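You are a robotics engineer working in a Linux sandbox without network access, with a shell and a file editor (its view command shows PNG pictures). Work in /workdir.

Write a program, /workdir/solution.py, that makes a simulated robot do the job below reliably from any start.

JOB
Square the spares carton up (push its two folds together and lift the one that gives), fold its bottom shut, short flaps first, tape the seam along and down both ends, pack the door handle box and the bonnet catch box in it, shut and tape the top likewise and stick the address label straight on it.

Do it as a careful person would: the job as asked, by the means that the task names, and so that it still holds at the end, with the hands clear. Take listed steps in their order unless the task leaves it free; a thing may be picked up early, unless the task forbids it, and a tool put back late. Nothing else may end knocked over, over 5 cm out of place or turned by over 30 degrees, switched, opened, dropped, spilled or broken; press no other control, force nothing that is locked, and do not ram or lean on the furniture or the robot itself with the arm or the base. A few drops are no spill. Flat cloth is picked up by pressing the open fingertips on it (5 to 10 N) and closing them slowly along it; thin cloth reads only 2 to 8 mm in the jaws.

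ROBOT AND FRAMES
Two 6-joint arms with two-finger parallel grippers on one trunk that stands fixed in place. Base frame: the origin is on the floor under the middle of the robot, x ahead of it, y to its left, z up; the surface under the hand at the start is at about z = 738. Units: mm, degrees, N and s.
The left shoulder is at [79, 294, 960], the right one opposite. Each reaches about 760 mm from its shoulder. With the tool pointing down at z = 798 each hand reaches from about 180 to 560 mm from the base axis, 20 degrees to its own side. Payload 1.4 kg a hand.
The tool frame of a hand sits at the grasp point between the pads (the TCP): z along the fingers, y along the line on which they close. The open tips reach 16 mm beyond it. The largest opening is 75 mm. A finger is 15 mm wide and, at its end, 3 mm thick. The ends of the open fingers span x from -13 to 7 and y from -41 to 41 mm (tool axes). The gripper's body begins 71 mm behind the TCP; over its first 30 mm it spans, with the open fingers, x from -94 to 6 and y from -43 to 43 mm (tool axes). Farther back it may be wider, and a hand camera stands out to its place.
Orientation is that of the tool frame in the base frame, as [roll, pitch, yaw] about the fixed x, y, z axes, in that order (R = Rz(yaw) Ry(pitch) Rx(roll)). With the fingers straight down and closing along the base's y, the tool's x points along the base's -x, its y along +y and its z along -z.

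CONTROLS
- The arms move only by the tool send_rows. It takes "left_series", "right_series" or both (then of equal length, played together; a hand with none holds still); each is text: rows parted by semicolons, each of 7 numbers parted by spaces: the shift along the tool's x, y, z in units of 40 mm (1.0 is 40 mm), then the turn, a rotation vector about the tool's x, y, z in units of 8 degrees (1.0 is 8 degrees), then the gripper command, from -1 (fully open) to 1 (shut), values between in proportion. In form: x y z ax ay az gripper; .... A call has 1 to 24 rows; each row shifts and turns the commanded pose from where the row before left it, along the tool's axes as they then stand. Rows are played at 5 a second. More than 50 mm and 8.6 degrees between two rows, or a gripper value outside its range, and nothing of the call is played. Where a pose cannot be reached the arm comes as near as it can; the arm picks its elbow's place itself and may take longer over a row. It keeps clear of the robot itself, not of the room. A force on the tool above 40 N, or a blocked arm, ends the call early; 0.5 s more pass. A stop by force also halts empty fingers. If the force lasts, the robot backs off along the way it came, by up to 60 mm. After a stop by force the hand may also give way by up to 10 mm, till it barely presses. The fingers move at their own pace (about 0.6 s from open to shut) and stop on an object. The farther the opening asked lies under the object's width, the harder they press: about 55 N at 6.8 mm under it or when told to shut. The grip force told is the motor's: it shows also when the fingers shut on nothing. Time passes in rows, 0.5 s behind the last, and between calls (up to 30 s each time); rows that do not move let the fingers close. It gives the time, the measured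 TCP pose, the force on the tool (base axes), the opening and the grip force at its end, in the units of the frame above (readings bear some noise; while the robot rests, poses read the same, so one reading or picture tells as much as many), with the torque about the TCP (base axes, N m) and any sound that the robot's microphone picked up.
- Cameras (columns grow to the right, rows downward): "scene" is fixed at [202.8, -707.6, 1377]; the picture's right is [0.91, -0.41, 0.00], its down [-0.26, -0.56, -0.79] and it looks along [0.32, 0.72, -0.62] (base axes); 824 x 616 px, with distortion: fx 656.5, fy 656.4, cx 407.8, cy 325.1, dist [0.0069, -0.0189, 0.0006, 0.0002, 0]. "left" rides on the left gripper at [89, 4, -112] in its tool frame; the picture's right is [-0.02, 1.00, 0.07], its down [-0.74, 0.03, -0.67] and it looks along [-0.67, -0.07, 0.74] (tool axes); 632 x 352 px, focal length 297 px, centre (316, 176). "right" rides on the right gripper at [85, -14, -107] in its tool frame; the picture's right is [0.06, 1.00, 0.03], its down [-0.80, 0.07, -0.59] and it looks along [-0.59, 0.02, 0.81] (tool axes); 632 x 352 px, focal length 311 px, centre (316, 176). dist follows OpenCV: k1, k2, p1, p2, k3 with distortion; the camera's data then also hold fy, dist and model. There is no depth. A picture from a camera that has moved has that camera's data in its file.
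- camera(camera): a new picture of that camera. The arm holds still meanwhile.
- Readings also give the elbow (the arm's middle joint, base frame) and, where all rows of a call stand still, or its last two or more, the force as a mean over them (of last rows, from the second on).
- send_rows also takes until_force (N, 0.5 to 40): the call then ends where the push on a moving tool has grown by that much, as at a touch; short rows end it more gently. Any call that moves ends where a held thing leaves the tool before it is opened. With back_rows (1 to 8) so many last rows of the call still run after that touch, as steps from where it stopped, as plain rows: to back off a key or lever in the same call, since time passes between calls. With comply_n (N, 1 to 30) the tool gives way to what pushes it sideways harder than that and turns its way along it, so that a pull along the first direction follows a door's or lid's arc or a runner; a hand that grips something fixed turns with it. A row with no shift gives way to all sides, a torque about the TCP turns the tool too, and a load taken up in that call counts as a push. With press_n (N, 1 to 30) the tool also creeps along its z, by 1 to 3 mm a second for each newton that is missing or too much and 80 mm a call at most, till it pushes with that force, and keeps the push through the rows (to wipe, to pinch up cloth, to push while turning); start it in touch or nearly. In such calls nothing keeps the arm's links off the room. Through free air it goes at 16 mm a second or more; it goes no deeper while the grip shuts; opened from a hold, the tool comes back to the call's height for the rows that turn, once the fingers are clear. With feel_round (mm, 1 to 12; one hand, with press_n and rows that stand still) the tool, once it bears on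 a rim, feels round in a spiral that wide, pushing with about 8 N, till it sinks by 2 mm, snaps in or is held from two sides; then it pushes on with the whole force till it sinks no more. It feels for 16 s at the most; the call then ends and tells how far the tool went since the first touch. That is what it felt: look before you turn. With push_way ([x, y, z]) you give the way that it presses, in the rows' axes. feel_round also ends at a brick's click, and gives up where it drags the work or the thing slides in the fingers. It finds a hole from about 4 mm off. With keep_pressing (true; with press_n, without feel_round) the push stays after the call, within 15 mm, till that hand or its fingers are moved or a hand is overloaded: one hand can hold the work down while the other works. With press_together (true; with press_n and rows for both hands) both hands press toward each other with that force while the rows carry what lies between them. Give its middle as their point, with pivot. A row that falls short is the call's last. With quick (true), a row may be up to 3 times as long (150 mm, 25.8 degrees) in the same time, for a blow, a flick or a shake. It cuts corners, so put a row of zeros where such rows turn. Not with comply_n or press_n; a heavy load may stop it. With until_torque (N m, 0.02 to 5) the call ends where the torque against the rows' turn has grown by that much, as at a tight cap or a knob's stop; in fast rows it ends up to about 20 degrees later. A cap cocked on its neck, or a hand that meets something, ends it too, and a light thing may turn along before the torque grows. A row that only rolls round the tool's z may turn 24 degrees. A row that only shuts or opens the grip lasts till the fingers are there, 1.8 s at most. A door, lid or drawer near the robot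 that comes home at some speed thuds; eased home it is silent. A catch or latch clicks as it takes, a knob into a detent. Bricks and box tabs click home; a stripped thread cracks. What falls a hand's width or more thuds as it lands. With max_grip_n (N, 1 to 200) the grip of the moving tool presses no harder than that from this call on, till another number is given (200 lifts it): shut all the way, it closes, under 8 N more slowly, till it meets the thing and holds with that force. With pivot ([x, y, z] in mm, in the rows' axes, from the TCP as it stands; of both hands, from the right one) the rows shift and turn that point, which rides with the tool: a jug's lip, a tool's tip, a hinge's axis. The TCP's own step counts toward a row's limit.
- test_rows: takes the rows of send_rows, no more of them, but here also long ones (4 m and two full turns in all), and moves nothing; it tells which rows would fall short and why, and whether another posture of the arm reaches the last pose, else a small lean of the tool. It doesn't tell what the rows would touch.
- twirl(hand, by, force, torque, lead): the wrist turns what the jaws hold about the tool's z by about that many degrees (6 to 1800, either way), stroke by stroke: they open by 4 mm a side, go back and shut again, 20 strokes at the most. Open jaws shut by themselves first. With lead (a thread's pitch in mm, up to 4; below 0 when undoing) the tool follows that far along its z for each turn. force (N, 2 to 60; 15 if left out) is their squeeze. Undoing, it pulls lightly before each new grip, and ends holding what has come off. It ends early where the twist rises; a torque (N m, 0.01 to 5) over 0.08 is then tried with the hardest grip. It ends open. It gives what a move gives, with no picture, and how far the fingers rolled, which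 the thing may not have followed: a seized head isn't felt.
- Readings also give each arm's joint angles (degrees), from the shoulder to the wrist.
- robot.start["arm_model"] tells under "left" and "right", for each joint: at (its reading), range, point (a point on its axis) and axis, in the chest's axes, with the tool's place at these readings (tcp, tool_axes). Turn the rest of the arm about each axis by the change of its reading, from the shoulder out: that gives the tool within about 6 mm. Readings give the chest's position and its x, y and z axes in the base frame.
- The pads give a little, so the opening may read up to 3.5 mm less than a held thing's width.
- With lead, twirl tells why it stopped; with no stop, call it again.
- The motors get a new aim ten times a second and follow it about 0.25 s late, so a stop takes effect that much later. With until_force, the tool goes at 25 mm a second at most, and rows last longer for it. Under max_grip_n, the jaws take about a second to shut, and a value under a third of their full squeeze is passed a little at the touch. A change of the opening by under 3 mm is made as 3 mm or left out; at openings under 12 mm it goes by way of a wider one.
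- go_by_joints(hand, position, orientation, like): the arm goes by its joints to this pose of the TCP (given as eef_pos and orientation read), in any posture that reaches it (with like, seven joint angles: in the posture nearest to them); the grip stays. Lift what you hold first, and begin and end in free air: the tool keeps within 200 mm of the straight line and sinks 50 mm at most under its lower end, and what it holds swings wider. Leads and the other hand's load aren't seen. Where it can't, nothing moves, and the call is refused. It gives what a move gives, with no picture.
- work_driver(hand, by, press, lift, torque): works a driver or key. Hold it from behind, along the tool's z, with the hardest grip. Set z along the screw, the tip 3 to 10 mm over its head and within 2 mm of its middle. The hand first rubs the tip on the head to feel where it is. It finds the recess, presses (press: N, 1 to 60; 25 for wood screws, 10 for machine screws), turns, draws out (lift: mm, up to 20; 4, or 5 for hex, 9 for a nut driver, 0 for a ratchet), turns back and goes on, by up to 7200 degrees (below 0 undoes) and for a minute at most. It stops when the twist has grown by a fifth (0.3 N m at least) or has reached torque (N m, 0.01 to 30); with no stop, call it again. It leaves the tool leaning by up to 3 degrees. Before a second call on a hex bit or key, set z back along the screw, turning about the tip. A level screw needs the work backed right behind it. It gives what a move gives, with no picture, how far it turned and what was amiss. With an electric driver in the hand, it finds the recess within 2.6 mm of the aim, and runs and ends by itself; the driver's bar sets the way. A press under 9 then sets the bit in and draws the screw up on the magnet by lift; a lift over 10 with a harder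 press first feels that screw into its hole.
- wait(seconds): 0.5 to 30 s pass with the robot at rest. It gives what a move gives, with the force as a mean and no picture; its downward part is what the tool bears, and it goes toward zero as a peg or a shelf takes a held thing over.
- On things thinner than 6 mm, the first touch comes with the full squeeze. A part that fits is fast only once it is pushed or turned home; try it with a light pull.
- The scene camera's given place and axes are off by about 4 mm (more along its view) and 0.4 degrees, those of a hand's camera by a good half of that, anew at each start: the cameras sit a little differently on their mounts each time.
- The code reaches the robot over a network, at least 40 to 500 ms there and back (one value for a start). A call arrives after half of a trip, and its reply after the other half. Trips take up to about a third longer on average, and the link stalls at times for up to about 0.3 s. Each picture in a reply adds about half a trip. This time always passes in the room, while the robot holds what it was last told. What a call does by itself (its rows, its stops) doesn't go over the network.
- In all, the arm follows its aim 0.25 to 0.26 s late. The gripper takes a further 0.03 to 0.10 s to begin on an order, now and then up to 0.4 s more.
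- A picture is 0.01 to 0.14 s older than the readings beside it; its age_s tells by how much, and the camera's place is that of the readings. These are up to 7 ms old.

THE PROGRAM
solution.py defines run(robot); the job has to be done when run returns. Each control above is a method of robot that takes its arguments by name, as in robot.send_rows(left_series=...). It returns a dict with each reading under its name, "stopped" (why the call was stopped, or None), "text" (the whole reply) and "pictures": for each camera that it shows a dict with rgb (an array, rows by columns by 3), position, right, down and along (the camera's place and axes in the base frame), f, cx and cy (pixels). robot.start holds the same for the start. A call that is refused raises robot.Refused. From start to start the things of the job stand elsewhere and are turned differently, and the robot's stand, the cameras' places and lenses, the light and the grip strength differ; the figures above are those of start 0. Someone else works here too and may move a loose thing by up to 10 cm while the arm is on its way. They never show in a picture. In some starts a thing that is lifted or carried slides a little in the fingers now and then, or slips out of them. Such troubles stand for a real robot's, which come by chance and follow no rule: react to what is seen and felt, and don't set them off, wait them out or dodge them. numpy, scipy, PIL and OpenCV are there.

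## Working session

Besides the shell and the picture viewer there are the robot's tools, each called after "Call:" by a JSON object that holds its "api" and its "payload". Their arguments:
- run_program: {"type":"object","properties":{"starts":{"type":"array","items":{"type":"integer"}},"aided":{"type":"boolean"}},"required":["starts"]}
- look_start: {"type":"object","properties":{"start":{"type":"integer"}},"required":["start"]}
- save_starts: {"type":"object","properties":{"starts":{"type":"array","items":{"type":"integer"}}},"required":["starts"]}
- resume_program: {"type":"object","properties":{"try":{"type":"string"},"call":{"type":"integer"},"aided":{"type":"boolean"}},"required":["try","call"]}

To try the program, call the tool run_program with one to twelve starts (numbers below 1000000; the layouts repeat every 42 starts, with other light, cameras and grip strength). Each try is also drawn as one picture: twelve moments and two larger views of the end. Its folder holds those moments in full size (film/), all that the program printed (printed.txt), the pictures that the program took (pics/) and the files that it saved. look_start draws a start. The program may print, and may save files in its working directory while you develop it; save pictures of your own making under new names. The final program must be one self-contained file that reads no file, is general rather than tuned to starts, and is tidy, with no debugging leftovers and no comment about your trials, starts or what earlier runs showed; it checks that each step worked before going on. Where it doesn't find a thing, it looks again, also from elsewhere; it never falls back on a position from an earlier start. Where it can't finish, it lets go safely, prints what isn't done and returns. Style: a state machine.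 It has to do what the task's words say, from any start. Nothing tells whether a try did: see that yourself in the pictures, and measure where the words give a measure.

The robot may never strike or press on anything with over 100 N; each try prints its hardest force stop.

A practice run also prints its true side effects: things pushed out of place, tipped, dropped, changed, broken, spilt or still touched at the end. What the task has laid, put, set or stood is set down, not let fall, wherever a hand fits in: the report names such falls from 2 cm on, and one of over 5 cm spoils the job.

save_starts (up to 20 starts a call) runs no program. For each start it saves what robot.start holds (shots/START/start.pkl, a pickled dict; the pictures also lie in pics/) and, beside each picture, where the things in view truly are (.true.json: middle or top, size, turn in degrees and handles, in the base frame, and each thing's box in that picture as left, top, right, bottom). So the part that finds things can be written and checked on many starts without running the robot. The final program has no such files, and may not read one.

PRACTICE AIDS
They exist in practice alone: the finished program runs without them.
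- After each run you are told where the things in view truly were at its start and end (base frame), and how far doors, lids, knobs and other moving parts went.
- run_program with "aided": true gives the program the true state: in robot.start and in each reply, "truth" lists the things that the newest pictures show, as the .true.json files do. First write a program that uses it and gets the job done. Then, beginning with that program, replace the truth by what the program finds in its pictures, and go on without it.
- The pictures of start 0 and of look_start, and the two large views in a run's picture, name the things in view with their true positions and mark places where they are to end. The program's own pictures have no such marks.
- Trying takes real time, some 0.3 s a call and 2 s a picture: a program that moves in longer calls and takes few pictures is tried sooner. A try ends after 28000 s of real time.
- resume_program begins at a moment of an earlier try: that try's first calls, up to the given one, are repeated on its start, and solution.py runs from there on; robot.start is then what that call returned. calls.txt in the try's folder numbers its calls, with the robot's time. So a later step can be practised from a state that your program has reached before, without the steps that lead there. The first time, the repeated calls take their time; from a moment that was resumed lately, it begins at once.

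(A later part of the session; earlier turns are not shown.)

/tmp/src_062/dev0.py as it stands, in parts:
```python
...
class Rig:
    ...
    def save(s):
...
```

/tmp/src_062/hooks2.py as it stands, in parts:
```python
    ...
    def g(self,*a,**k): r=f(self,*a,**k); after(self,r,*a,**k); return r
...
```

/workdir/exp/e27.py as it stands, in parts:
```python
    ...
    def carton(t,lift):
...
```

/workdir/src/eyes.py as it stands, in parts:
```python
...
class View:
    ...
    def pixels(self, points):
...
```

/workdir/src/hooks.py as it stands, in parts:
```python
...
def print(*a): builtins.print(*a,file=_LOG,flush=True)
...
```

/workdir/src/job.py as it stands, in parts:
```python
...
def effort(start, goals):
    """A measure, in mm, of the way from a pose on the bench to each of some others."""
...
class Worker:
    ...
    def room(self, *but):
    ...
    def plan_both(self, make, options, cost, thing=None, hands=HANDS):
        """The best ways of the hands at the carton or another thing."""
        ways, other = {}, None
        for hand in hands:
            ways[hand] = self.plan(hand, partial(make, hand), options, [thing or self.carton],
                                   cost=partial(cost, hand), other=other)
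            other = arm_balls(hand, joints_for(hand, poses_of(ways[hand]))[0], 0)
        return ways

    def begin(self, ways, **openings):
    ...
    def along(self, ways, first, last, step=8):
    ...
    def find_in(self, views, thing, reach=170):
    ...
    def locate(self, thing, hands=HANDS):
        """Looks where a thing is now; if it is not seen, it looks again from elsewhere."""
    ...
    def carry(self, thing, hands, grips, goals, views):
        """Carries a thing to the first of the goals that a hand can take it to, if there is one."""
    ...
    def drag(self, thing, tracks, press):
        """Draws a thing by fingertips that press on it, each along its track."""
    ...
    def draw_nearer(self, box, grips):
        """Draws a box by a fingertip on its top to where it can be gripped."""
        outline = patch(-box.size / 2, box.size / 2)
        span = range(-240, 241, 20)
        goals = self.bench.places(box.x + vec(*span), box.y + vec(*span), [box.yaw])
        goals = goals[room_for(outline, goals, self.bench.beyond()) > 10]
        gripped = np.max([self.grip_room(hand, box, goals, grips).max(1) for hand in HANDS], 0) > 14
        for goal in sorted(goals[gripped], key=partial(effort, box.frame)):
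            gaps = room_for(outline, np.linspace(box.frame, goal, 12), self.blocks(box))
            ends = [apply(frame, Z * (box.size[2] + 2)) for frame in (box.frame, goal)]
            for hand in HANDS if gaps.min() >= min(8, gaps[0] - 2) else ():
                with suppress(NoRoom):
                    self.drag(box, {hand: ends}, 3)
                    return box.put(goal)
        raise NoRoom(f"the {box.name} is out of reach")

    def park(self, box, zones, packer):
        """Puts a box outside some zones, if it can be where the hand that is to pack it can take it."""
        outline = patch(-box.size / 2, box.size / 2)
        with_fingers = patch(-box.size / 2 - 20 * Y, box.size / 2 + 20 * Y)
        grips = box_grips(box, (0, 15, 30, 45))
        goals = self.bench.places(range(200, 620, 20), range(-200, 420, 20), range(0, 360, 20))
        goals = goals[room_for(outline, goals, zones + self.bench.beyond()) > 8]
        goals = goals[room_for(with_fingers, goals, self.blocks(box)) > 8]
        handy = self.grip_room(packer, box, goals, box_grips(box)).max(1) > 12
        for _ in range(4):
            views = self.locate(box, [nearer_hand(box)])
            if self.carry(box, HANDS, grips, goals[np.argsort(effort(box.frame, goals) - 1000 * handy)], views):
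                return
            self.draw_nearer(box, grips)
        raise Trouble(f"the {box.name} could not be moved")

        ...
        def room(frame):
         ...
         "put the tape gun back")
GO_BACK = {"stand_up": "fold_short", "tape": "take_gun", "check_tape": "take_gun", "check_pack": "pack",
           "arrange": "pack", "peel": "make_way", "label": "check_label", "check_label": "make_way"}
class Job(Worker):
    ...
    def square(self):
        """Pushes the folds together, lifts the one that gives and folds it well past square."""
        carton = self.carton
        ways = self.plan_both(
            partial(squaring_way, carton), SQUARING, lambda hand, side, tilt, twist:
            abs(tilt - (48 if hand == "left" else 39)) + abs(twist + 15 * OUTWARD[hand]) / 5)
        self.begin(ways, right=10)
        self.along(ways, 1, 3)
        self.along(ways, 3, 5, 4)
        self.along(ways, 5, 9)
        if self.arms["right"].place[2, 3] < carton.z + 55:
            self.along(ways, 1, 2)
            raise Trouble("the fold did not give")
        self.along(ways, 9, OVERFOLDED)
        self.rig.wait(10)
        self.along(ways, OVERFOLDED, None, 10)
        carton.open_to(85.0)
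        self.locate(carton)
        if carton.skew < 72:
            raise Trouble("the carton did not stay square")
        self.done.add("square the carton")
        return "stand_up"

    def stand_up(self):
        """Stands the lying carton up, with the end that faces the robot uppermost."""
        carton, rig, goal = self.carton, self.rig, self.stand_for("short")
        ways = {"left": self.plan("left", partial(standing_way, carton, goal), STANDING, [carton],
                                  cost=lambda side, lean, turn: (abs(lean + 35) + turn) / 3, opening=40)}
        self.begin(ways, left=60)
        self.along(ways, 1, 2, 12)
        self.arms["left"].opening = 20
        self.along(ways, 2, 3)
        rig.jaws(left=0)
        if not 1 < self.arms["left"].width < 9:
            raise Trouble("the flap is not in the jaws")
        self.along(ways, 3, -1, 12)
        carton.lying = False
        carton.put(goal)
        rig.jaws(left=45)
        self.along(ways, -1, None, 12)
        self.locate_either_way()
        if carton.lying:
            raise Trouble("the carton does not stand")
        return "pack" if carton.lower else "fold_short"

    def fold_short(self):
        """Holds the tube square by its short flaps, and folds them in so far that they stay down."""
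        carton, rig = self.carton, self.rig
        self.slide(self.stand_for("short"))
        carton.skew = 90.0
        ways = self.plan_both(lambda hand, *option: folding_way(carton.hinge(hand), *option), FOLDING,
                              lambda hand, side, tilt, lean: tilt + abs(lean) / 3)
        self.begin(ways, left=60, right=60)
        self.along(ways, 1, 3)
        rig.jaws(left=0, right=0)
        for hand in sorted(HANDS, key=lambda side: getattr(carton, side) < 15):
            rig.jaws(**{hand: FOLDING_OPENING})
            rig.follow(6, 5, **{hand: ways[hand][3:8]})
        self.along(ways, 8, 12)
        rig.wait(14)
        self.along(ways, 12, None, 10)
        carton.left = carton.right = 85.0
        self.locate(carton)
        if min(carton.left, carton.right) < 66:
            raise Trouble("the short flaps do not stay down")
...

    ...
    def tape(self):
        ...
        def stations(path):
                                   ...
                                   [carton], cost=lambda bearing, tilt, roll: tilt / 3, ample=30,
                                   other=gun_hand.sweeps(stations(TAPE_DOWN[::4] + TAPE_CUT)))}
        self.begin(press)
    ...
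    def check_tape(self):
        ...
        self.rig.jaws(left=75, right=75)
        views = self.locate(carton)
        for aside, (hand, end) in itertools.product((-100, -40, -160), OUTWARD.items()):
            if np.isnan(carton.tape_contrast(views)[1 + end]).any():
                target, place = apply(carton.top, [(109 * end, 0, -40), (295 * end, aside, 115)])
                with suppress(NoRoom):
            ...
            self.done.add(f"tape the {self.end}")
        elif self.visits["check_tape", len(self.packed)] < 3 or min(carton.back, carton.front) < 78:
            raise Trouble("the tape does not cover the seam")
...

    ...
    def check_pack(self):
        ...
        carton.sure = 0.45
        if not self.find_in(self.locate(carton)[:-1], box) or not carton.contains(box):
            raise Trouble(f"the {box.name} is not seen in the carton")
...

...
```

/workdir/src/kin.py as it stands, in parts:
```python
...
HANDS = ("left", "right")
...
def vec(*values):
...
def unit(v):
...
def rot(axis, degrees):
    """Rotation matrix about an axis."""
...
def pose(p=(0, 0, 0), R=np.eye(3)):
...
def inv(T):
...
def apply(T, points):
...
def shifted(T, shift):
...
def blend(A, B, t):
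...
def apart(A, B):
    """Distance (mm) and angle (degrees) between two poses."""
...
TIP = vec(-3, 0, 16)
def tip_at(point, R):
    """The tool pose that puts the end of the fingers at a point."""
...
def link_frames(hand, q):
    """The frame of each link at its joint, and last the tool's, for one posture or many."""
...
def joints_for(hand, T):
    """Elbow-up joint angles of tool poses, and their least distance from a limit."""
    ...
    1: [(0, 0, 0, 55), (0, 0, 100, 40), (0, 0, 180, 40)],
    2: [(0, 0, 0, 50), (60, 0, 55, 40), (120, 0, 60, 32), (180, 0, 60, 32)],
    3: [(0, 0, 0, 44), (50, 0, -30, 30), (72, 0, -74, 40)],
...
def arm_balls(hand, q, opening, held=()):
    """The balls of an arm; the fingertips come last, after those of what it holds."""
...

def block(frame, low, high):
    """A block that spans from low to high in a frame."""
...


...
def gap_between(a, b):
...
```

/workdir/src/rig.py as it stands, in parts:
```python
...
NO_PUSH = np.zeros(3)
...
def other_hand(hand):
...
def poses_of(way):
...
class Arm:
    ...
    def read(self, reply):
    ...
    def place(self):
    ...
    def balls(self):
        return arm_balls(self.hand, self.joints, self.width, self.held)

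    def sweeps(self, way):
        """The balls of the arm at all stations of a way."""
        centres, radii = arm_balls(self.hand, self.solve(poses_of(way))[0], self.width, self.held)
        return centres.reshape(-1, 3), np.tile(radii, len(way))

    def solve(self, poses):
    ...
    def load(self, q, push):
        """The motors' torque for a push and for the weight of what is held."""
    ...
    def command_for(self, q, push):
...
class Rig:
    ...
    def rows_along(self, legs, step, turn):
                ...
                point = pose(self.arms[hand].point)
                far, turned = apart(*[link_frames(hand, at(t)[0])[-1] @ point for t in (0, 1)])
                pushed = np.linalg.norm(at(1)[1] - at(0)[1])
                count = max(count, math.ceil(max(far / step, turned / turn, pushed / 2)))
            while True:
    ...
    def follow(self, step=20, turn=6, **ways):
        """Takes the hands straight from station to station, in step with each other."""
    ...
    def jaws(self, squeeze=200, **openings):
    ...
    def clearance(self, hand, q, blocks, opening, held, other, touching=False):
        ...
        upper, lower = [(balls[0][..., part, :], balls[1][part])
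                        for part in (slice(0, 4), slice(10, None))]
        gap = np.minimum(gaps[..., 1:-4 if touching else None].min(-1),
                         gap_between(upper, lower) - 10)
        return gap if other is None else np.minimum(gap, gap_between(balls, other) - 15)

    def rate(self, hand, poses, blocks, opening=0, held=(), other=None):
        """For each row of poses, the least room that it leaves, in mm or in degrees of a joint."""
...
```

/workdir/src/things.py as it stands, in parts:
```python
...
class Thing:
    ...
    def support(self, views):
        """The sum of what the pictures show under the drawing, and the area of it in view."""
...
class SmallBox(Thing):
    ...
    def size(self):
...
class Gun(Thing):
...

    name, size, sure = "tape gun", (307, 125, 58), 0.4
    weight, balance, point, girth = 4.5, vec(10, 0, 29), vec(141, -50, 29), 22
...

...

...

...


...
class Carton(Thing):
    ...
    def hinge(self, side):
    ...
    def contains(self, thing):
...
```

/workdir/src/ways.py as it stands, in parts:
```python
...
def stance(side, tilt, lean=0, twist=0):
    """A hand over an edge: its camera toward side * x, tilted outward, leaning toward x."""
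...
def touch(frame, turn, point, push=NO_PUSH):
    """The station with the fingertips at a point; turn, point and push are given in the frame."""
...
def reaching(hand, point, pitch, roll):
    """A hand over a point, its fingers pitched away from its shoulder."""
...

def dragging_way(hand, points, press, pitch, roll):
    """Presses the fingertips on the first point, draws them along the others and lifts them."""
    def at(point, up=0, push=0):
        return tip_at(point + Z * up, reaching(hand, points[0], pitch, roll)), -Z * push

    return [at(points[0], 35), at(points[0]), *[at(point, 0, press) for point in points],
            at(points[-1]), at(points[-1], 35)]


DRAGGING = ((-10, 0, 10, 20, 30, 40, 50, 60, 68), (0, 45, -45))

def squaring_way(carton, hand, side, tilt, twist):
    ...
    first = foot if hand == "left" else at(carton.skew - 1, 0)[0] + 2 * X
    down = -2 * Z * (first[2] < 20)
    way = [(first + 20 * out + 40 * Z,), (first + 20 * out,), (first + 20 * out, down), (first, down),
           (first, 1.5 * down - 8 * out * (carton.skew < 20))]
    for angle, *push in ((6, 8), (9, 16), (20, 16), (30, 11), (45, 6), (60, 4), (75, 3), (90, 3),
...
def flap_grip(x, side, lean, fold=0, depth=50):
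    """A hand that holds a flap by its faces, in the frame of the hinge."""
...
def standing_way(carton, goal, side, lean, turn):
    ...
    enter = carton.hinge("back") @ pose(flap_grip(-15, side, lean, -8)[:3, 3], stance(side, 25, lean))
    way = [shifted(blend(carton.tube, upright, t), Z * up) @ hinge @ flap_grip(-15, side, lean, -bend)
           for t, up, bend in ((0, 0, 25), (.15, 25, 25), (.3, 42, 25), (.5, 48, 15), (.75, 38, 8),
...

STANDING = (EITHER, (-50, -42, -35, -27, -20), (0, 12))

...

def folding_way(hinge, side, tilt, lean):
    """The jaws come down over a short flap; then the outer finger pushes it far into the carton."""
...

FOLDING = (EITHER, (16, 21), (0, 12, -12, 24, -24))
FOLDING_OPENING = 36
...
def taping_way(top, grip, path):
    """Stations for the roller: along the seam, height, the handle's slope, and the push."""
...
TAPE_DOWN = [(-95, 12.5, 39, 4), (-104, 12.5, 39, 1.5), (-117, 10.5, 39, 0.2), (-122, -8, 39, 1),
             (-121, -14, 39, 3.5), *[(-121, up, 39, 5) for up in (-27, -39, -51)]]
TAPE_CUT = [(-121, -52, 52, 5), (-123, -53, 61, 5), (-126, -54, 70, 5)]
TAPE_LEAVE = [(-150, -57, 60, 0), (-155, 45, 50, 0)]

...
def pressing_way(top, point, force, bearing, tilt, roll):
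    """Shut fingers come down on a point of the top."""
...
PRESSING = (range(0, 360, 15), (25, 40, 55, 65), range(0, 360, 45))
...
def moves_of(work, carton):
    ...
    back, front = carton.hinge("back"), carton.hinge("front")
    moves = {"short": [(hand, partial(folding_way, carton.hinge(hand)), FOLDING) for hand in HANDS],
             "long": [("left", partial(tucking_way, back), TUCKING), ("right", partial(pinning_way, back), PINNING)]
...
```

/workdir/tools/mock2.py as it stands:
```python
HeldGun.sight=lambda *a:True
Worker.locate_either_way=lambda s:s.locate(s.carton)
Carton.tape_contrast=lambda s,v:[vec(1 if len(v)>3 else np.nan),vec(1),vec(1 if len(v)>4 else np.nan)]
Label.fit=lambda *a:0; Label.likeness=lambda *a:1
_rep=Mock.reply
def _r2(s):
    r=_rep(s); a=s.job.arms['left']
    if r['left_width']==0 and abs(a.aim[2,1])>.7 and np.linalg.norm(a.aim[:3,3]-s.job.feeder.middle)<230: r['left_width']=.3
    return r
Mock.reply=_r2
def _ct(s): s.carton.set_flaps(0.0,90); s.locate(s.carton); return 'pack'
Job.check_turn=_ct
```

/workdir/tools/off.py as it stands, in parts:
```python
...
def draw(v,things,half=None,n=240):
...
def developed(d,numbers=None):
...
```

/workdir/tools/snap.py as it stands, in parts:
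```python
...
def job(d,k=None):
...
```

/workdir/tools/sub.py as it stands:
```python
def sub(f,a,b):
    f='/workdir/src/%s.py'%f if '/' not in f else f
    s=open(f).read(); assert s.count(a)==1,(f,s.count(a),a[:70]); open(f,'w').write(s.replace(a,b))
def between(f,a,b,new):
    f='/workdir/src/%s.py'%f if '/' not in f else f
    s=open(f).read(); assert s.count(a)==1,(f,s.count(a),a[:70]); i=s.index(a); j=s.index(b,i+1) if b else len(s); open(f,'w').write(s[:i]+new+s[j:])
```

```bash
cd /workdir && grep -n "^def " tools/off.py; cat > /tmp/a.py <<'E'
from PIL import Image
import glob
F=[glob.glob('/workdir/runs/%s/pics/%03d_*.png'%a)[0] for a in (('064_start3',95),('064_start3',96),('064_start22',116),('064_start22',117),('064_start22',119),('064_start22',125))]
print(F)
im=Image.new('RGB',(421*3,235*2))
for i,f in enumerate(F): im.paste(Image.open(f).resize((421,235)),(i%3*421,i//3*235))
im.save('/workdir/v/a.png')
E
python3 /tmp/a.py; grep -A22 "^13 " runs/064_start22/out.txt | cut -c1-130
```

```text
8:def rundir(p): return sorted(glob.glob('/workdir/runs/'+p+'*' if not p[-1:]=='$' else '/workdir/runs/'+p[:-1]))[0]
10:def load_views(d):
26:def calibrated(d):
35:def draw(v,things,half=None,n=240):
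44:def developed(d,numbers=None):
49:def thing(v):
51:def row(ims,f='/workdir/v/a.png'):
13 pack t908 cpu79
  see door h #95 (611 60 -89) err [-3 -5  0] -0.8  0.43
14 arrange t913 cpu79
  see carton #98 (350 -233 -49) err [ 2 -3  3] 1.0 skew 93/93 rblf 3/0 3/1 0/1 0/1 0.94
  see door h #99 (609 59 -89) err [-4 -6  0] -0.5  0.42
  see door h #100 (575 77 -92) err [-3 -4  0] -0.0  0.52
  see door h #101 (577 79 -90) err [ 0 -3  0] 1.2  0.50
  see door h #102 (564 83 -95) err [-3 -2  0] -0.9  0.43
arrange: the door handle box could not be moved
15 recover t1022 cpu87
  see carton #105 (349 -234 -49) err [ 1 -4  3] 0.8 skew 93/93 rblf 3/0 3/1 0/1 0/1 0.95
  see carton #105 (384 -206 -50) err [36 25 26] -0.6 skew 89/93 rblf -15/0 -18/1 3/1 -15/1 0.93
16 pack t1046 cpu91
  see door h #106 (559 79 -95) err [-4 -8  0] 0.1  0.48
17 arrange t1052 cpu92
  see door h #107 (560 80 -96) err [-3 -7  0] -1.7  0.43
  see door h #108 (559 82 -95) err [-1 -5  0] 0.0  0.52
  see door h #109 (577 88 -93) err [17  1  0] 1.4  0.36
  see door h #109 (577 89 -94) err [17  3  0] 0.9  0.32
18 pack t1090 cpu96
  see bonnet #110 (562 210 133) err [-6 -4  0] -0.9  0.44
19 arrange t1095 cpu96
  see carton #113 (354 -71 -52) err [ 1 -4  3] 0.0 skew 92/93 rblf 0/0 3/1 0/1 0/1 0.96Traceback (most recent call last):
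  File "/tmp/a.py", line 3, in <module>
    F=[glob.glob('/workdir/runs/%s/pics/%03d_*.png'%a)[0] for a in (('064_start3',95),('064_start3',96),('064_start22',116),('064_start22',117),('064_start22',119),('064_start22',125))]
       ~~~~~~~~~~~~~~~~~~~~~~~~~~~~~~~~~~~~~~~~~~~~~~~^^^
IndexError: list index out of range
```

View /workdir/v/a.png

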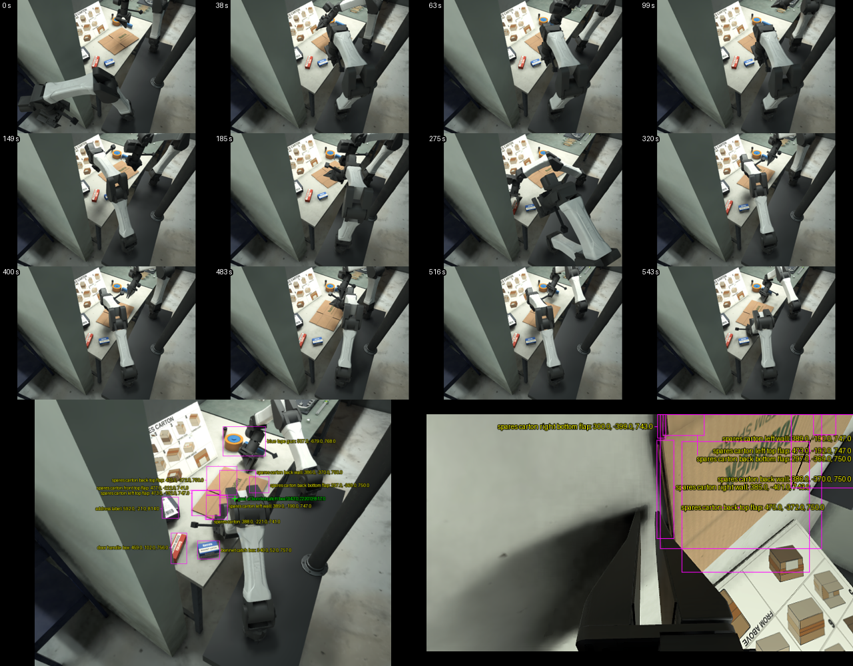

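```bash
cd /workdir && sed -n 35,56p tools/off.py; sed -n 100,112p src/eyes.py; sed -n '/^class Eyes/,$p' src/eyes.py; cat > /tmp/a.py <<'E'
exec(open('/workdir/tools/snap.py').read())
from PIL import Image
ims=[]
L,V=developed('064_start3$',[95,96]); J=job('064_start3$',13); ims+=[draw(v,[J.gun]) for v in V]
L,V=developed('064_start22$',[109,116,117,125]); J=job('064_start22$',21); ims+=[draw(v,[J.boxes[1]]) for v in V]
im=Image.new('RGB',(421*3,235*2))
for i,f in enumerate(ims): im.paste(Image.fromarray(np.asarray(f)).resize((421,235)),(i%3*421,i//3*235))
im.save('/workdir/v/a.png')
E
rm v/a.png; python3 /tmp/a.py
```

```text
def draw(v,things,half=None,n=240):
    im=v.rgb[:,:,::-1].copy(); k=1; o=np.zeros(2)
    if half:
        m=things[0].middle; k=n/2/(half*v.lens[0,0]/max(v.depths(m),50)); o=n/2-k*v.pixels(m); im=cv2.warpAffine(im,np.array([[k,0,o[0]],[0,k,o[1]]]),(n,n),flags=cv2.INTER_CUBIC)
    for t in things:
        for c,_ in t.parts():
            c=apply(t.frame,c)
            if v.depths(c).min()>10: cv2.polylines(im,[cv2.convexHull(((v.pixels(c)*k+o)*16).astype(np.int32))],True,(0,255,0),1,cv2.LINE_AA,4)
    return im
def developed(d,numbers=None):
    L,V=load_views(rundir(d)); S=L['end']; cal=Calibration(); vars(cal).update(S['eyes']['calibration']); V={v.number:v for v in V if numbers is None or v.number in numbers}
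    for v in V.values(): v.develop(cal,S['eyes']['casts'][v.camera])
    L['cal']=cal
    return L,V
def thing(v):
    t=object.__new__(globals()[v['__c']]); vars(t).update({a:b for a,b in v.items() if a[:2]!='__'}); return t
def row(ims,f='/workdir/v/a.png'):
    H=max(i.shape[0] for i in ims); cv2.imwrite(f,np.hstack([np.pad(i,((0,H-i.shape[0]),(0,4),(0,0))) for i in ims]))
    def without(self, things):
        """A copy of the picture in which some things are blanked out."""
        mask, view = np.zeros(self.free.shape, np.uint8), copy.copy(self)
        for thing in things:
            for corners, _ in thing.parts():
                corners = apply(thing.frame, corners)
                if self.depths(corners).min() > 10:
                    paint(mask, self.pixels(corners))
        view.free = self.free & (cv2.dilate(mask, np.ones((5, 5))) == 0)
        view.shows = {name: amount * view.free for name, amount in self.shows.items()}
        return view

    def sample(self, image, points):
class Eyes:
    """Takes pictures and places them in the room."""

    def __init__(self, rig):
        self.rig, self.calibration = rig, Calibration()
        self.mounts = {hand: View(hand, rig.robot.start["pictures"][hand], rig.arms).given
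                       for hand in HANDS}
        self.casts, self.random = dict.fromkeys(CAMERAS, 0), np.random.default_rng(0)

    def look(self, *cameras):
        self.rig.wait(0.5)
        views = [View(camera, self.rig.robot.camera(camera=camera)["pictures"][camera], self.rig.arms)
                 for camera in cameras]
        for view in views:
            view.develop(self.calibration, self.casts[view.camera])
        return views

    def calibrate(self, views, features):
        """Sets cameras and arms right from pictures, and gives the places of their spots."""
        self.calibration, spots, agreeing = Calibration.fitted(views, features)
        for camera in CAMERAS:
            self.casts[camera] = colour_cast([view for view in views if view.camera == camera])
        for view in views:
            view.develop(self.calibration, self.casts[view.camera])
        for hand, arm in self.rig.arms.items():
            arm.joints = arm.joints + self.calibration.offsets[hand] - arm.offsets
            arm.offsets = self.calibration.offsets[hand]
        for hand in HANDS:
            if sum(count > 20 for view, count in zip(views, agreeing) if view.camera == hand) < 10:
                raise Trouble(f"the pictures of the {hand} camera do not agree")
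        return spots

    def viewpoints(self, hand, targets, places, blocks):
        """Postures that face a hand's camera from places to targets, and which are free."""
        arm, other = self.rig.arms[hand], self.rig.arms[other_hand(hand)]
        sights = targets - places
        rolls = rot(Z, self.random.uniform(-120, 120, len(places)))
        turns = axes(sights, np.cross(sights, Z)) @ rolls @ rot(X, -6)
        q, margin = arm.solve(pose(places, turns) @ inv(self.mounts[hand]))
        free = (margin > 8) & (np.clip(q[:, 0], *LOOKING_YAWS[hand]) == q[:, 0])
        free[free] = self.rig.clearance(hand, q[free], blocks, arm.width, arm.held,
                                        other.balls()) > 15
        if not free.any():
            raise NoRoom(f"the {hand} camera cannot be turned there")
        return q[free], places[free]

    def look_at(self, hand, target, place, blocks, across=NO_PUSH):
        """A picture of a target from about a place, if it can be with a direction across it."""
        scatter = self.random.normal(size=(4000, 3)) * self.random.uniform(10, 180, (4000, 1))
        q, places = self.viewpoints(hand, target, place + scatter, blocks)
        effort = np.linalg.norm(q - self.rig.arms[hand].joints, axis=1)
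        aligned = np.abs(link_frames(hand, q)[-1][:, :3, 1] @ across)
        best = np.argmin(np.linalg.norm(places - place, axis=1) + 0.3 * effort - 120 * aligned)
        self.rig.travel(hand, link_frames(hand, q[best])[-1], blocks)
        return self.look(hand)Traceback (most recent call last):
  File "/tmp/a.py", line 4, in <module>
    L,V=developed('064_start3$',[95,96]); J=job('064_start3$',13); ims+=[draw(v,[J.gun]) for v in V]
                                                                         ~~~~^^^^^^^^^^^
  File "<string>", line 36, in draw
AttributeError: 'int' object has no attribute 'rgb'
```

View /workdir/v/a.png

```text
The path /workdir/v/a.png does not exist. Please provide a valid path.
```

```bash
cd /workdir && cat >> tools/snap.py <<'E'
def grid(ims,cols=3,w=421):
    ims=[cv2.resize(i,(w,w*352//632),interpolation=cv2.INTER_AREA) for i in ims]; ims+=[0*ims[0]]*(-len(ims)%cols)
    cv2.imwrite('/workdir/v/a.png',np.vstack([np.hstack(ims[i:i+cols]) for i in range(0,len(ims),cols)]))
def seen(d,nos,things=()): return [draw(v,things) for v in developed(d+'$',nos)[1].values()]
np.set_printoptions(precision=1,suppress=True,linewidth=170)
E
cat > /tmp/a.py <<'E'
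exec(open('/workdir/tools/snap.py').read())
grid(seen('064_start3',[95,96],[job('064_start3$',13).gun])+seen('064_start22',[109,116,117,125],job('064_start22$',21).boxes[1:]))
E
python3 /tmp/a.py
```

```text
(no output)
```

View /workdir/v/a.png

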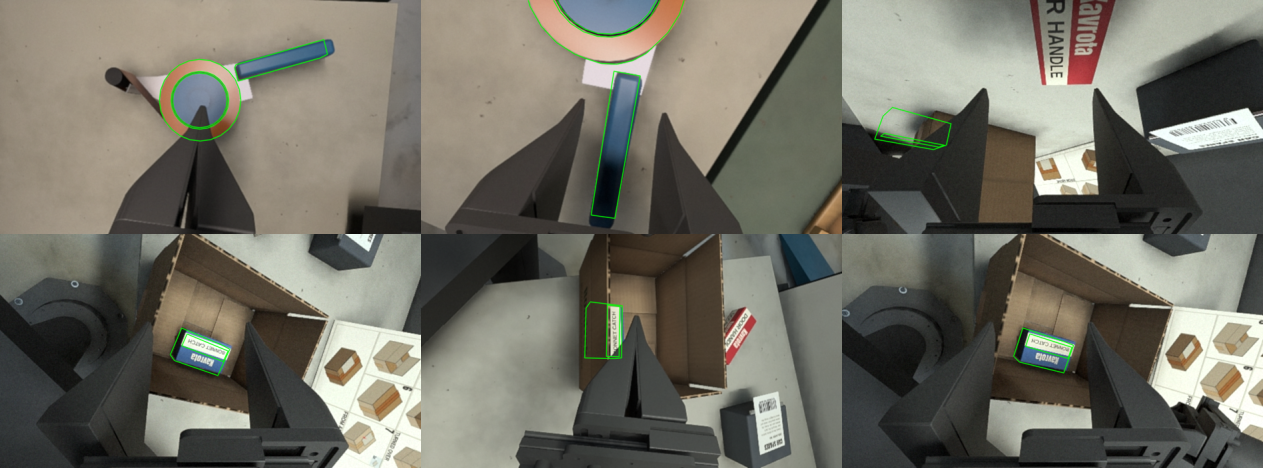

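```bash
cd /workdir && cat > /tmp/a.py <<'E'
exec(open('/workdir/tools/snap.py').read())
L,V=developed('064_start22$',[108,109]); J=job('064_start22$',17); b=J.boxes[0]
J.find_in([V[108]],b); print(b.x,b.y,b.yaw,b.support([V[109]])); ims=[draw(v,[b]) for v in V.values()]
J.find_in([V[109]],b); print(b.x,b.y,b.yaw,b.support([V[109]])); ims+=[draw(V[109],[b])]
ims+=[np.dstack([(V[109].shows['red'].astype(int)+100).astype(np.uint8)]*3)]
grid(ims,4,316)
E
python3 /tmp/a.py
```

```text
557.2351360685013 82.29222747568073 -92.72501349127242 (np.float64(-634.08), np.int64(12709))
577.3581557641897 88.91060340999083 -93.26738941836084 (np.float64(4404.78), np.int64(12297))
```

View /workdir/v/a.png

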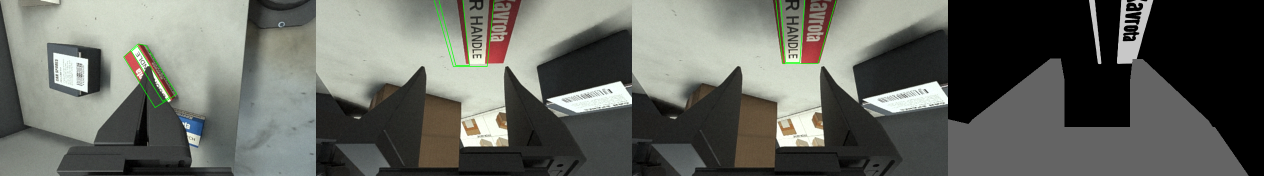

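```bash
cd /workdir && cat > /tmp/a.py <<'E'
exec(open('/workdir/tools/snap.py').read())
L,V=developed('064_start22$',[108,109]); J=job('064_start22$',17); v=V[109]; print(v.camera,v.joints,J.arms[v.camera].offsets)
a=J.arms[v.camera]
for n,kw,r in L['calls']:
    if 1060<r.get('clock',0)<1078 and n=='send_rows':
        a.read(r); print(r['clock'],a.place[:3,3],a.read_joints,r[a.hand+'_joint angles'],a.width,[apply(J.gauge,t['centre']) for t in r['truth'] if 'door' in t['name']])
E
python3 /tmp/a.py
```

```text
left {'left': array([-21.9,  70.7,  28.2,  68.6, -26.4,  73. ]), 'right': array([ -6.9, -38.7, 108.4,  84.8,  -1.2,  -3.3])} [ 2.8  0.3  0.3  4.3 -2.5  0.3]
1062.2 [488.8 125.6 965. ] [ -7.6  31.3  82.6  46.3 -36.4 -77.2] [7.5, 30.7, 0.0, 82.3, 45.9, 53.4, 77.2] 0.0 [array([563.1,  86.9, 754.9])]
1065.6 [553.1  84.9 826.2] [-26.3  58.5  51.6  44.9   2.3  -0.6] [26.3, 57.7, 0.0, 51.2, 44.5, 92.4, 0.5] 0.0 [array([563.1,  86.9, 754.9])]
1068.5 [545.2  81.1 792.9] [-27.   55.9  64.7  31.8   2.6  -1. ] [27.1, 55.1, 0.0, 64.5, 31.3, 92.6, 1.0] 0.0 [array([562.1,  86.9, 754.9])]
1069.7 [536.3  82.7 793.3] [-27.3  53.4  69.3  29.5   2.9  -1.2] [27.4, 52.6, 0.0, 69.2, 28.9, 93.0, 1.3] 0.0 [array([561.1,  86.9, 754.9])]
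1070.8 [532.8  83.1 793.1] [-27.5  52.6  70.9  28.7   3.   -1.4] [27.6, 51.8, 0.0, 70.6, 28.2, 93.1, 1.4] 0.0 [array([560.1,  86.9, 754.9])]
1073.0 [531.4  84.7 817.6] [-27.4  53.9  62.   39.9   2.9  -1. ] [27.3, 53.0, 0.0, 61.8, 39.4, 92.9, 0.9] 0.0 [array([560.1,  86.9, 754.9])]
1076.2 [471.3 124.6 956.5] [ -9.8  39.1  67.5  63.8 -32.  -54.9] [9.7, 38.5, 0.0, 67.2, 63.4, 57.7, 54.9] 0.0 [array([560.1,  86.9, 754.9])]
```

```bash
cd /workdir && cat > /tmp/a.py <<'E'
exec(open('/workdir/tools/snap.py').read())
L,V=developed('064_start22$',[108,109]); J=job('064_start22$',17); a=J.arms['left']; v=V[109]
print(v.place[:3,3],(link_frames('left',v.joints['left']+a.offsets)[-1]@v.given)[:3,3])
for n,kw,r in L['calls']:
    if (950<r.get('clock',0)<990 or 1065<r.get('clock',0)<1087) and 'left_series' in kw:
        a.read(r)
        if a.place[2,3]<850: print(r['clock'],apply(a.place,TIP),a.place[:3,2].round(2),a.read_joints[2].round(),vec(*r['left_force']),a.width,[apply(J.gauge,t['centre']) for t in r['truth'] if 'door' in t['name']])
E
python3 /tmp/a.py
```

```text
[573.8 198.5 881.8] [571.7 203.1 880.4]
960.3 [611.8  62.4 814. ] [ 0.5 -0.2 -0.9] 45.0 [-2.   1.1  0.2] 0.0 [array([613.7,  65.1, 754.7])]
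964.1 [560.1  75.8 780.9] [ 0.5 -0.2 -0.8] 81.0 [ 3.9 -1.9  2.9] 0.0 [array([575.3,  81.2, 754.8])]
965.3 [550.8  76.9 780.8] [ 0.5 -0.2 -0.8] 84.0 [ 1.7 -0.9  2.8] 0.0 [array([574.2,  82.2, 754.8])]
966.3 [537.5  82.9 773.5] [ 0.5 -0.2 -0.9] 86.0 [ 0.3 -0.5  1. ] 0.0 [array([573.2,  82.2, 754.8])]
968.5 [546.5  80.1 806.1] [ 0.5 -0.2 -0.9] 80.0 [-1.2  0.3  0.5] 0.0 [array([577.3,  81.3, 754.8])]
978.8 [573.9  80.1 813.1] [ 0.3 -0.1 -0.9] 41.0 [-3.   0.4  0.6] 0.0 [array([577.3,  81.3, 754.8])]
982.2 [541.8  73.2 778.1] [ 0.3 -0.2 -0.9] 67.0 [ 1.4 -2.2  3.4] 0.0 [array([566.3,  82.1, 761.9])]
983.3 [529.   77.6 773.1] [ 0.3 -0.1 -0.9] 70.0 [ 1.2 -1.1  3.5] 0.0 [array([565.3,  82. , 762.9])]
984.3 [520.   82.3 761.7] [ 0.3 -0.1 -0.9] 70.0 [-1.4  0.6 -0.4] 0.0 [array([576.2,  82.3, 754.8])]
986.5 [534.2  78.2 805.7] [ 0.3 -0.1 -0.9] 64.0 [ 0.  -0.2 -0.2] 0.0 [array([576.2,  82.3, 754.8])]
1065.6 [560.7  81.5 812.2] [ 0.3 -0.1 -0.9] 52.0 [-3.1  1.7 -0.4] 0.0 [array([563.1,  86.9, 754.9])]
1068.5 [553.4  77.5 779.3] [ 0.3 -0.2 -0.9] 65.0 [ 2.1 -1.2  2.8] 0.0 [array([562.1,  86.9, 754.9])]
1069.7 [544.6  79.1 779.8] [ 0.4 -0.2 -0.9] 69.0 [ 2.5 -1.8  3.7] 0.0 [array([561.1,  86.9, 754.9])]
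1070.8 [541.   79.5 779.5] [ 0.4 -0.2 -0.9] 71.0 [ 1.8 -1.2  3.9] 0.0 [array([560.1,  86.9, 754.9])]
1073.0 [538.9  81.4 803.5] [ 0.3 -0.1 -0.9] 62.0 [-1.2  0.4 -0.4] 0.0 [array([560.1,  86.9, 754.9])]
1085.2 [559.8  72.7 820.7] [-0.  -0.5 -0.9] 25.0 [-1.9  1.2  0.5] 72.1 [array([560.1,  86.9, 754.9])]
1086.2 [555.5  71.2 813.5] [-0.1 -0.5 -0.9] 28.0 [ 2.5 -1.8 -0.8] 72.1 [array([560.1,  86.9, 754.9])]
```

```bash
cd /workdir && cat > /tmp/a.py <<'E'
exec(open('/workdir/tools/snap.py').read())
np.set_printoptions(precision=2)
L,V=developed('064_start22$',[108,109]); J=job('064_start22$',17); a=J.arms['left']; v=V[109]
T=link_frames('left',v.joints['left']+a.offsets)[-1]; print(T[:3]); print(v.given[:3],V[108].given[:3]); print(v.pixels(apply(T,[(0,36,16),(0,-36,16)])))
for n,kw,r in L['calls']:
    if 1084<r.get('clock',0)<1096: print(n,r['clock'],r['left_eef_pos'],r['left_orientation'],[(t['centre'],t['yaw']) for t in r['truth'] if 'door' in t['name']])
print(J.boxes[0].z,J.boxes[0].size,v.pixels(vec(560,87,773)))
E
python3 /tmp/a.py; ls runs/064_start22/pics | grep -E "^1(08|09|10)"
```

```text
[[  0.06   1.    -0.05 556.18]
 [  0.87  -0.08  -0.49  81.76]
 [ -0.5   -0.01  -0.87 825.14]]
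[[   0.01   -0.79   -0.61   78.65]
 [   1.      0.      0.      5.08]
 [  -0.     -0.61    0.79 -108.71]] [[   0.01   -0.79   -0.61   78.65]
 [   1.      0.01    0.      5.17]
 [   0.     -0.61    0.79 -109.12]]
[[374.53 139.36]
 [219.53 138.64]]
send_rows 1085.2 [573.8, 56.1, 847.7] [172.4, 29.5, 79.9] [([571.0, 68.0, 767.0], -96.0)]
send_rows 1086.2 [569.9, 54.4, 840.3] [173.1, 29.1, 79.8] [([571.0, 68.0, 767.0], -96.0)]
wait 1087.5 [569.6, 54.5, 839.5] [173.2, 29.1, 79.9] [([571.0, 68.0, 767.0], -96.0)]
wait 1089.6 [569.6, 54.5, 839.5] [173.2, 29.1, 79.9] [([571.0, 68.0, 767.0], -96.0)]
send_rows 1092.1 [492.6, 200.1, 969.2] [149.3, -20.9, 105.2] [([571.0, 68.0, 767.0], -96.0)]
wait 1093.4 [493.0, 200.0, 968.5] [149.2, -20.8, 105.3] [([571.0, 68.0, 767.0], -96.0)]
wait 1095.4 [493.0, 200.0, 968.5] [149.2, -20.8, 105.3] [([571.0, 68.0, 767.0], -96.0)]
736.0268572557924 [134.64  46.58  37.16] [306.08  53.89]
1090_left.json
1090_left.png
1093_right.json
1093_right.png
1095_scene.json
1095_scene.png
1098_right.json
1098_right.png
110_left.json
110_left.png
```

```bash
cd /workdir && rm -rf /tmp/src_064 && cp -r src /tmp/src_064 && cat > /tmp/e.py <<'E'
exec(open('/workdir/tools/sub.py').read())
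# A
sub('rig','''                far, turned = apart(*[link_frames(hand, at(t)[0])[-1] @ point for t in (0, 1)])
                pushed = np.linalg.norm(at(1)[1] - at(0)[1])
                count = max(count, math.ceil(max(far / step, turned / turn, pushed / 2)))''',
'''                far, turned = apart(*[self.arms[hand].command_for(*at(t)) @ point for t in (0, 1)])
                count = max(count, math.ceil(max(far / step, turned / turn)))''')
# B
sub('ways','''    down = -2 * Z * (first[2] < 20)
    way = [(first + 20 * out + 40 * Z,), (first + 20 * out,), (first + 20 * out, down), (first, down),
           (first, 1.5 * down - 8 * out * (carton.skew < 20))]''',
'''    down = -3 * Z * (first[2] < 20)
    way = [(first + 20 * out + 40 * Z,), (first + 14 * out + 2 * Z,), (first + 2 * out - Z,),
           (first + 2 * out, down), (first, down - 8 * out * (carton.skew < 20))]''')
sub('job','''        self.along(ways, 1, 3)
        self.along(ways, 3, 5, 4)
        self.along(ways, 5, 9)
        if self.arms["right"].place[2, 3] < carton.z + 55:
            self.along(ways, 1, 2)''','''        self.along(ways, 1, 2, 6)
        self.along(ways, 2, 5, 3)
        self.along(ways, 5, 9)
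        if max(np.linalg.norm(arm.lag) for arm in self.arms.values()) > 30:
            self.along(ways, 0, 1)''')
# C
between('ways','    way = [shifted(blend(carton.tube','STANDING =','''    way = [shifted(blend(carton.tube, upright, t), goal[:3, :3] @ (0, -near, up)) @ hinge
           @ flap_grip(-15, side, lean, -bend)
           for t, near, up, bend in ((0, 0, 0, 25), (.15, 0, 25, 25), (.3, 0, 42, 25), (.5, 8, 52, 15),
                                     (.75, 16, 50, 11), (1, 24, 34, 7), (1, 16, 12, 4), (1, 0, 0, 0))]
    out = way[-1] @ pose(-55 * Z)
    return [enter @ pose(-70 * Z), enter, *way, out, shifted(out @ pose(-30 * Z), 12 * Z)]


''')
sub('job','''        self.along(ways, 3, -1, 12)''','''        self.along(ways, 3, -2, 12)''')
sub('job','''        rig.jaws(left=45)
        self.along(ways, -1, None, 12)''','''        rig.jaws(left=60)
        self.along(ways, -2, None, 12)''')
# D
between('ways','def folding_way','FOLDING =','''def folding_way(hinge, upright, side, tilt, lean):
    """The jaws come down over an upright short flap, or else beside its wall; then the outer
    finger pushes the flap far into the carton."""
    held = hinge @ flap_grip(36 * side, side, lean, -tilt, 62)
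    inward = -0.7 * tilt * hinge[:3, 1]
    way = [shifted(held, inward + 52 * Z), shifted(held, inward), held]
    if not upright:
        way = [touch(hinge, stance(side, tilt, lean), (36 * side, out, up))
               for out, up in ((40, 90), (40, -18), (24, -18))]
    for a, force in ((0, 0), (10, 5), (28, 6), (48, 5.5), (70, 5), (90, 5), (115, 5), (135, 5), (148, 6),
                     (120, 3), (90, 0), (50, 0), (10, 0)):
        point = rot(X, a) @ (36 * side, 5, 54) - rot(X, -tilt) @ Y * FOLDING_OPENING / 2
        way.append(touch(hinge, stance(side, tilt, np.interp(a, (0, 90), (lean, 3 * side))), point,
                         -force * rot(X, min(a, 130)) @ Y))
    return way


''')
sub('ways','partial(folding_way, carton.hinge(hand))','partial(folding_way, carton.hinge(hand), True)')
between('job','        ways = self.plan_both(lambda hand, *option: folding_way','        self.along(ways, 8, 12)','''        folds = {hand: getattr(carton, hand) for hand in HANDS}
        ways = self.plan_both(
            lambda hand, *option: folding_way(carton.hinge(hand), folds[hand] < 20, *option), FOLDING,
            lambda hand, side, tilt, lean: tilt + abs(lean) / 3)
        self.begin(ways, **{hand: 60 if folds[hand] < 20 else FOLDING_OPENING for hand in HANDS})
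        self.along(ways, 1, 3)
        rig.jaws(**{hand: 0 if folds[hand] < 20 else FOLDING_OPENING for hand in HANDS})
        for hand, share in zip(sorted(HANDS, key=lambda hand: max(folds[hand], 20)), (1, 0.3)):
            holder, stroke = self.arms[other_hand(hand)], ways[hand][3:8]
            against = -share * vec(1, 1, 0) * (folds[hand] < 45)
            rig.jaws(**{hand: FOLDING_OPENING})
            rig.follow(6, 5, **{hand: stroke, holder.hand: [(holder.aim, holder.push + against * push)
                                                            for _, push in stroke]})
''')
# E
sub('kin','2: [(0, 0, 0, 50), (60','2: [(0, 0, 0, 50), (40, 0, 30, 30), (60')
sub('kin','''def block(frame''','''def shunned(balls):
    """An arm's balls as the other arm has to keep from them: wider about the elbow."""
    centres, radii = balls
    return centres, radii + 58 * (np.arange(len(radii)) == 4)


def block(frame''')
sub('rig','return arm_balls(self.hand, self.joints, self.width, self.held)','return shunned(arm_balls(self.hand, self.joints, self.width, self.held))')
sub('rig','centres, radii = arm_balls(self.hand, self.solve(poses_of(way))[0], self.width, self.held)','q = self.solve(poses_of(way))[0]\n        centres, radii = shunned(arm_balls(self.hand, q, self.width, self.held))')
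sub('rig','slice(10, None)','slice(11, None)')
sub('rig','gap_between(balls, other) - 15','gap_between(shunned(balls), other) - 15')
sub('job','other = arm_balls(hand, joints_for(hand, poses_of(ways[hand]))[0], 0)','other = shunned(arm_balls(hand, joints_for(hand, poses_of(ways[hand]))[0], 0))')
sub('ways','TAPE_LEAVE = [(-150, -57, 60, 0), (-155, 45, 50, 0)]','TAPE_LEAVE = [(-150, -57, 60, 0), (-160, -20, 60, 0)]')
sub('job','stations(TAPE_DOWN[::4] + TAPE_CUT)','stations(TAPE_DOWN[::4] + TAPE_CUT + TAPE_LEAVE)')
sub('job','''"tape": "take_gun", "check_tape"''','''"tape": "check_tape", "check_tape"''')
sub('job','''        views = self.locate(carton)
        for aside,''','''        views = self.locate(carton)
        if carton.back + carton.front < 144:
            return "take_gun"
        for aside,''')
sub('job','''< 3 or min(carton.back, carton.front) < 78:''','''< 4:''')
# F, G
sub('things','(307, 125, 58), 0.4','(307, 125, 58), 0.25')
sub('job','''        if not self.find_in(self.locate(carton)[:-1], box) or not carton.contains(box):''','''        if not any(self.find_in([view], box) and carton.contains(box) for view in self.locate(carton)[:-1]):''')
# H
between('ways','def dragging_way','DRAGGING =','''def dragging_way(hand, points, press, pitch, roll):
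    """Presses the fingertips on the first point, draws them along the others and lifts them."""
    def at(point, up=0, push=NO_PUSH):
        return tip_at(point + Z * up, reaching(hand, points[0], pitch, roll)), press * push

    drawn = [at(b, 0, 0.45 * unit(b - a + 1e-6) - Z) for a, b in itertools.pairwise(points)]
    return [at(points[0], 35), at(points[0]), at(points[0], 0, -Z), *drawn, at(points[-1]), at(points[-1], 35)]


''')
sub('job','''            ends = [apply(frame, Z * (box.size[2] + 2)) for frame in (box.frame, goal)]''','''            behind = np.sign(apply(inv(goal), box.middle)[1])
            ends = [apply(frame, box.size * (0, 0.25 * behind, 1.05)) for frame in (box.frame, goal)]''')
sub('job','self.drag(box, {hand: ends}, 3)','self.drag(box, {hand: ends}, 6)')
sub('job','''            if self.carry(box, HANDS, grips, goals[np.argsort(effort(box.frame, goals) - 1000 * handy)], views):
                return
''','''            ranked = goals[np.argsort(effort(box.frame, goals) - 1000 * handy)]
            with suppress(NoRoom):
                if self.carry(box, HANDS, grips, ranked, views):
                    return
''')
E
python3 /tmp/e.py; cat tools/mock.py | head -80
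```

```text
"""python3 tools/mock.py STARTS [v] [s=STOP] : plans the whole job with perfect perception and an ideal robot"""
import sys,traceback
exec(open('/workdir/tools/layouts.py').read())
for _n in ('ways','job'): exec(compile(open('/workdir/src/%s.py'%_n).read(),'/workdir/src/%s.py'%_n,'exec'))
class Mock:
    Refused=KeyError
    def __init__(s,k): s.start=pickle.load(open(f'/workdir/shots/{k}/start.pkl','rb')); s.t=0; s.calls=0; s.pics=0
    def reply(s):
        r=dict(stopped=None,text='',heard='rip snap'); s.calls+=1
        for h,a in s.job.arms.items():
            q=a.joints; T=link_frames(h,q-droop(h,q))[-1]; r[h+'_eef_pos']=T[:3,3]; r[h+'_orientation']=Rotation.from_matrix(T[:3,:3]).as_euler('xyz',degrees=True)
            w=a.opening; j=s.job; r[h+'_force']=np.zeros(3)
            for t in (j.gun,*j.boxes):
                if j.leaflet and (a.thing is t or (t in j.things() and gaps_to_blocks((a.aim[:3,3],0),t.blocks())<0)): w=max(w,t.girth-1)
            if w==0 and j.leaflet and gaps_to_blocks((a.aim[:3,3],0),j.carton.blocks())<25: w=3
            r[h+'_width']=w
        return r
    def send_rows(s,**k): s.t+=0.7+0.2*max(v.count(';')+1 for n,v in k.items() if 'series' in n); return s.reply()
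    def wait(s,seconds): s.t+=seconds+.2; return s.reply()
def _look(self,*c): self.rig.wait(.5); self.rig.robot.pics+=len(c); return list(c)
Eyes.look=_look; Worker.find_in=lambda *a,**k:True
if os.path.exists('/workdir/tools/mock2.py'): exec(open('/workdir/tools/mock2.py').read())
def make(k):
    m=Mock(k%42); j=m.job=Job(m); j.come_home(); f='/workdir/v/survey%d.pkl'%(k%42)
    if os.path.exists(f):
        S=pickle.load(open(f,'rb')); j.leaflet=object.__new__(Leaflet); j.bench=object.__new__(Bench)
        for t,v in zip((j.carton,j.gun,j.feeder,j.leaflet,j.bench,*j.boxes),(S['carton'],S['gun'],S['feeder'],S['leaflet'],S['bench'],*S['boxes'])): vars(t).update({a:b for a,b in v.items() if a[:2]!='__'})
    else:
        A=layout(k%42); j.bench=A['bench']; j.carton=A['carton']; j.boxes=[A['door'],A['bonnet']]; j.feeder=A.get('feeder') or Feeder(); j.gun=A.get('gun') or Gun(); j.leaflet=A.get('leaflet') or object.__new__(Leaflet)
        for n,t,p in (('feeder',j.feeder,(360,-150,0,-100)),('gun',j.gun,(260,-910,0,-10)),('leaflet',j.leaflet,(560,-500,0,-92))):
            if n not in A: t.put(j.bench.frame@level(*p))
    j.gun_place=j.gun.frame; j.waiting=list(j.boxes); j.boxes[0].lane=1; j.boxes[1].lane=-1
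    return m,j
def keep_surveys():
    for d in sorted(glob.glob('/workdir/runs/*/log.pkl')):
        if int(d.split('/')[-2][:3])<49: continue
        f='/workdir/v/survey%d.pkl'%(int(d.split('start')[1].split('/')[0].split('_')[0])%42)
        if not os.path.exists(f):
            S=pickle.load(open(d,'rb'))['snaps']
            if len(S)>2 and S[0][0]=='come_home' and S[2][0]=='lay_out': pickle.dump(S[2][2],open(f,'wb'))
if __name__=='__main__' and len(sys.argv)>1:
    keep_surveys(); A=dict((a+'=').split('=')[:2] for a in sys.argv[2:])
    if 'v' in A:
        _c=Rig.choose
        def ch(self,h,mk,o,b,cost=None,**k):
            r=_c(self,h,mk,o,b,*([cost] if cost else []),**k); print('   choose',h,r if np.ndim(r[0])==0 else '',self.rate(h,np.array([poses_of(mk(*r))]),b,**k)); return r
        Rig.choose=ch
    for k in eval('['+sys.argv[1]+']'):
        m,j=make(k); state='lay_out'; t0=time.time(); seq=[]
        try:
            while state and hasattr(j,state) and state!=A.get('s') and len(seq)<40:
                if 'v' in A: print(state,round(m.t))
                seq.append(state); state=j.step(state)
            print(k,'ok',state,'t%.0f calls %d pics %d cpu %.0f'%(m.t,m.calls,m.pics,time.time()-t0),'lay_outs',seq.count('lay_out'))
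        except Exception as e:
            exec(open('/workdir/tools/plan.py').read()); cv2.imwrite('/tmp/fail%d.png'%k,cv2.putText(plan_view(j,S=.3),str(k),(5,20),0,.7,(0,0,0))); m.job=None; j.rig.robot=None; pickle.dump(j,open('/tmp/fail%d.pkl'%k,'wb'))
            print(k,'FAIL',state,len(seq),repr(e)[:70],' '.join('%s:%d'%(f.name,f.lineno) for f in traceback.extract_tb(e.__traceback__)[2:6]))
```

```bash
cd /workdir && cat > mm.sh <<'E'
# sh mm.sh "a,b" "c,d" [args]: two mocks in parallel
cd /workdir; export OMP_NUM_THREADS=1 OPENBLAS_NUM_THREADS=1
python3 -u tools/mock.py $1 $3 > /tmp/m1.txt 2>&1 & python3 -u tools/mock.py $2 $3 > /tmp/m2.txt 2>&1; wait; cat /tmp/m1.txt /tmp/m2.txt | cut -c1-220
E
sh mm.sh 0,1,3,4 5,12,22,33
```

```text
0 ok None t1201 calls 532 pics 92 cpu 49 lay_outs 1
1 ok None t1309 calls 586 pics 102 cpu 68 lay_outs 2
3 ok None t1335 calls 597 pics 105 cpu 66 lay_outs 2
4 ok None t1325 calls 606 pics 110 cpu 63 lay_outs 3
5 ok None t1290 calls 575 pics 105 cpu 60 lay_outs 2
12 ok None t1279 calls 584 pics 102 cpu 55 lay_outs 2
22 ok None t1299 calls 590 pics 105 cpu 86 lay_outs 2
33 FAIL tape 9 NoRoom('the left hand has no room for that') tape:664 plan:109 choose:280
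```

```bash
cd /workdir && cat > /tmp/a.py <<'E'
exec(open('/workdir/tools/snap.py').read())
J=pickle.load(open('/tmp/fail33.pkl','rb')); c=J.carton; print(c.x,c.y,c.yaw); g=J.arms['right']
O=list(itertools.product(*PRESSING)); W=np.array([poses_of(pressing_way(c.top,(15,15),15,*o)) for o in O])
for name,path in (('none',None),('down',TAPE_DOWN[::4]),('cut',TAPE_CUT),('l1',TAPE_LEAVE[:1]),('l2',TAPE_LEAVE[1:]),('all',TAPE_DOWN[::4]+TAPE_CUT+TAPE_LEAVE)):
    r=J.rig.rate('left',W,J.room(c),other=path and g.sweeps(taping_way(c.top,g.grip,path))); print(name,r.max(),O[r.argmax()],J.arms['left'].solve(W[r.argmax()][1])[0])
E
python3 /tmp/a.py
```

```text
412.0 -100.0 -43.0
none 73.02821633518357 (75, 55, 270) [-43.7  25.2 102.   -1.3 -11.7   8.3]
down -4.072290313540705 (30, 55, 90) [ -29.3   45.5   78.6   34.1  -51.9 -116.9]
cut 3.174309749943845 (45, 65, 225) [-31.7  37.1  90.5   2.4 -48.9 -12.7]
l1 3.511247842977724 (60, 55, 135) [ -33.4   31.   105.9   -4.7  -31.5 -109.6]
l2 -5.250185277423213 (135, 25, 90) [-57.3  46.   59.1  61.5  21.3 123.3]
all -5.250185277423213 (135, 25, 90) [-57.3  46.   59.1  61.5  21.3 123.3]
```

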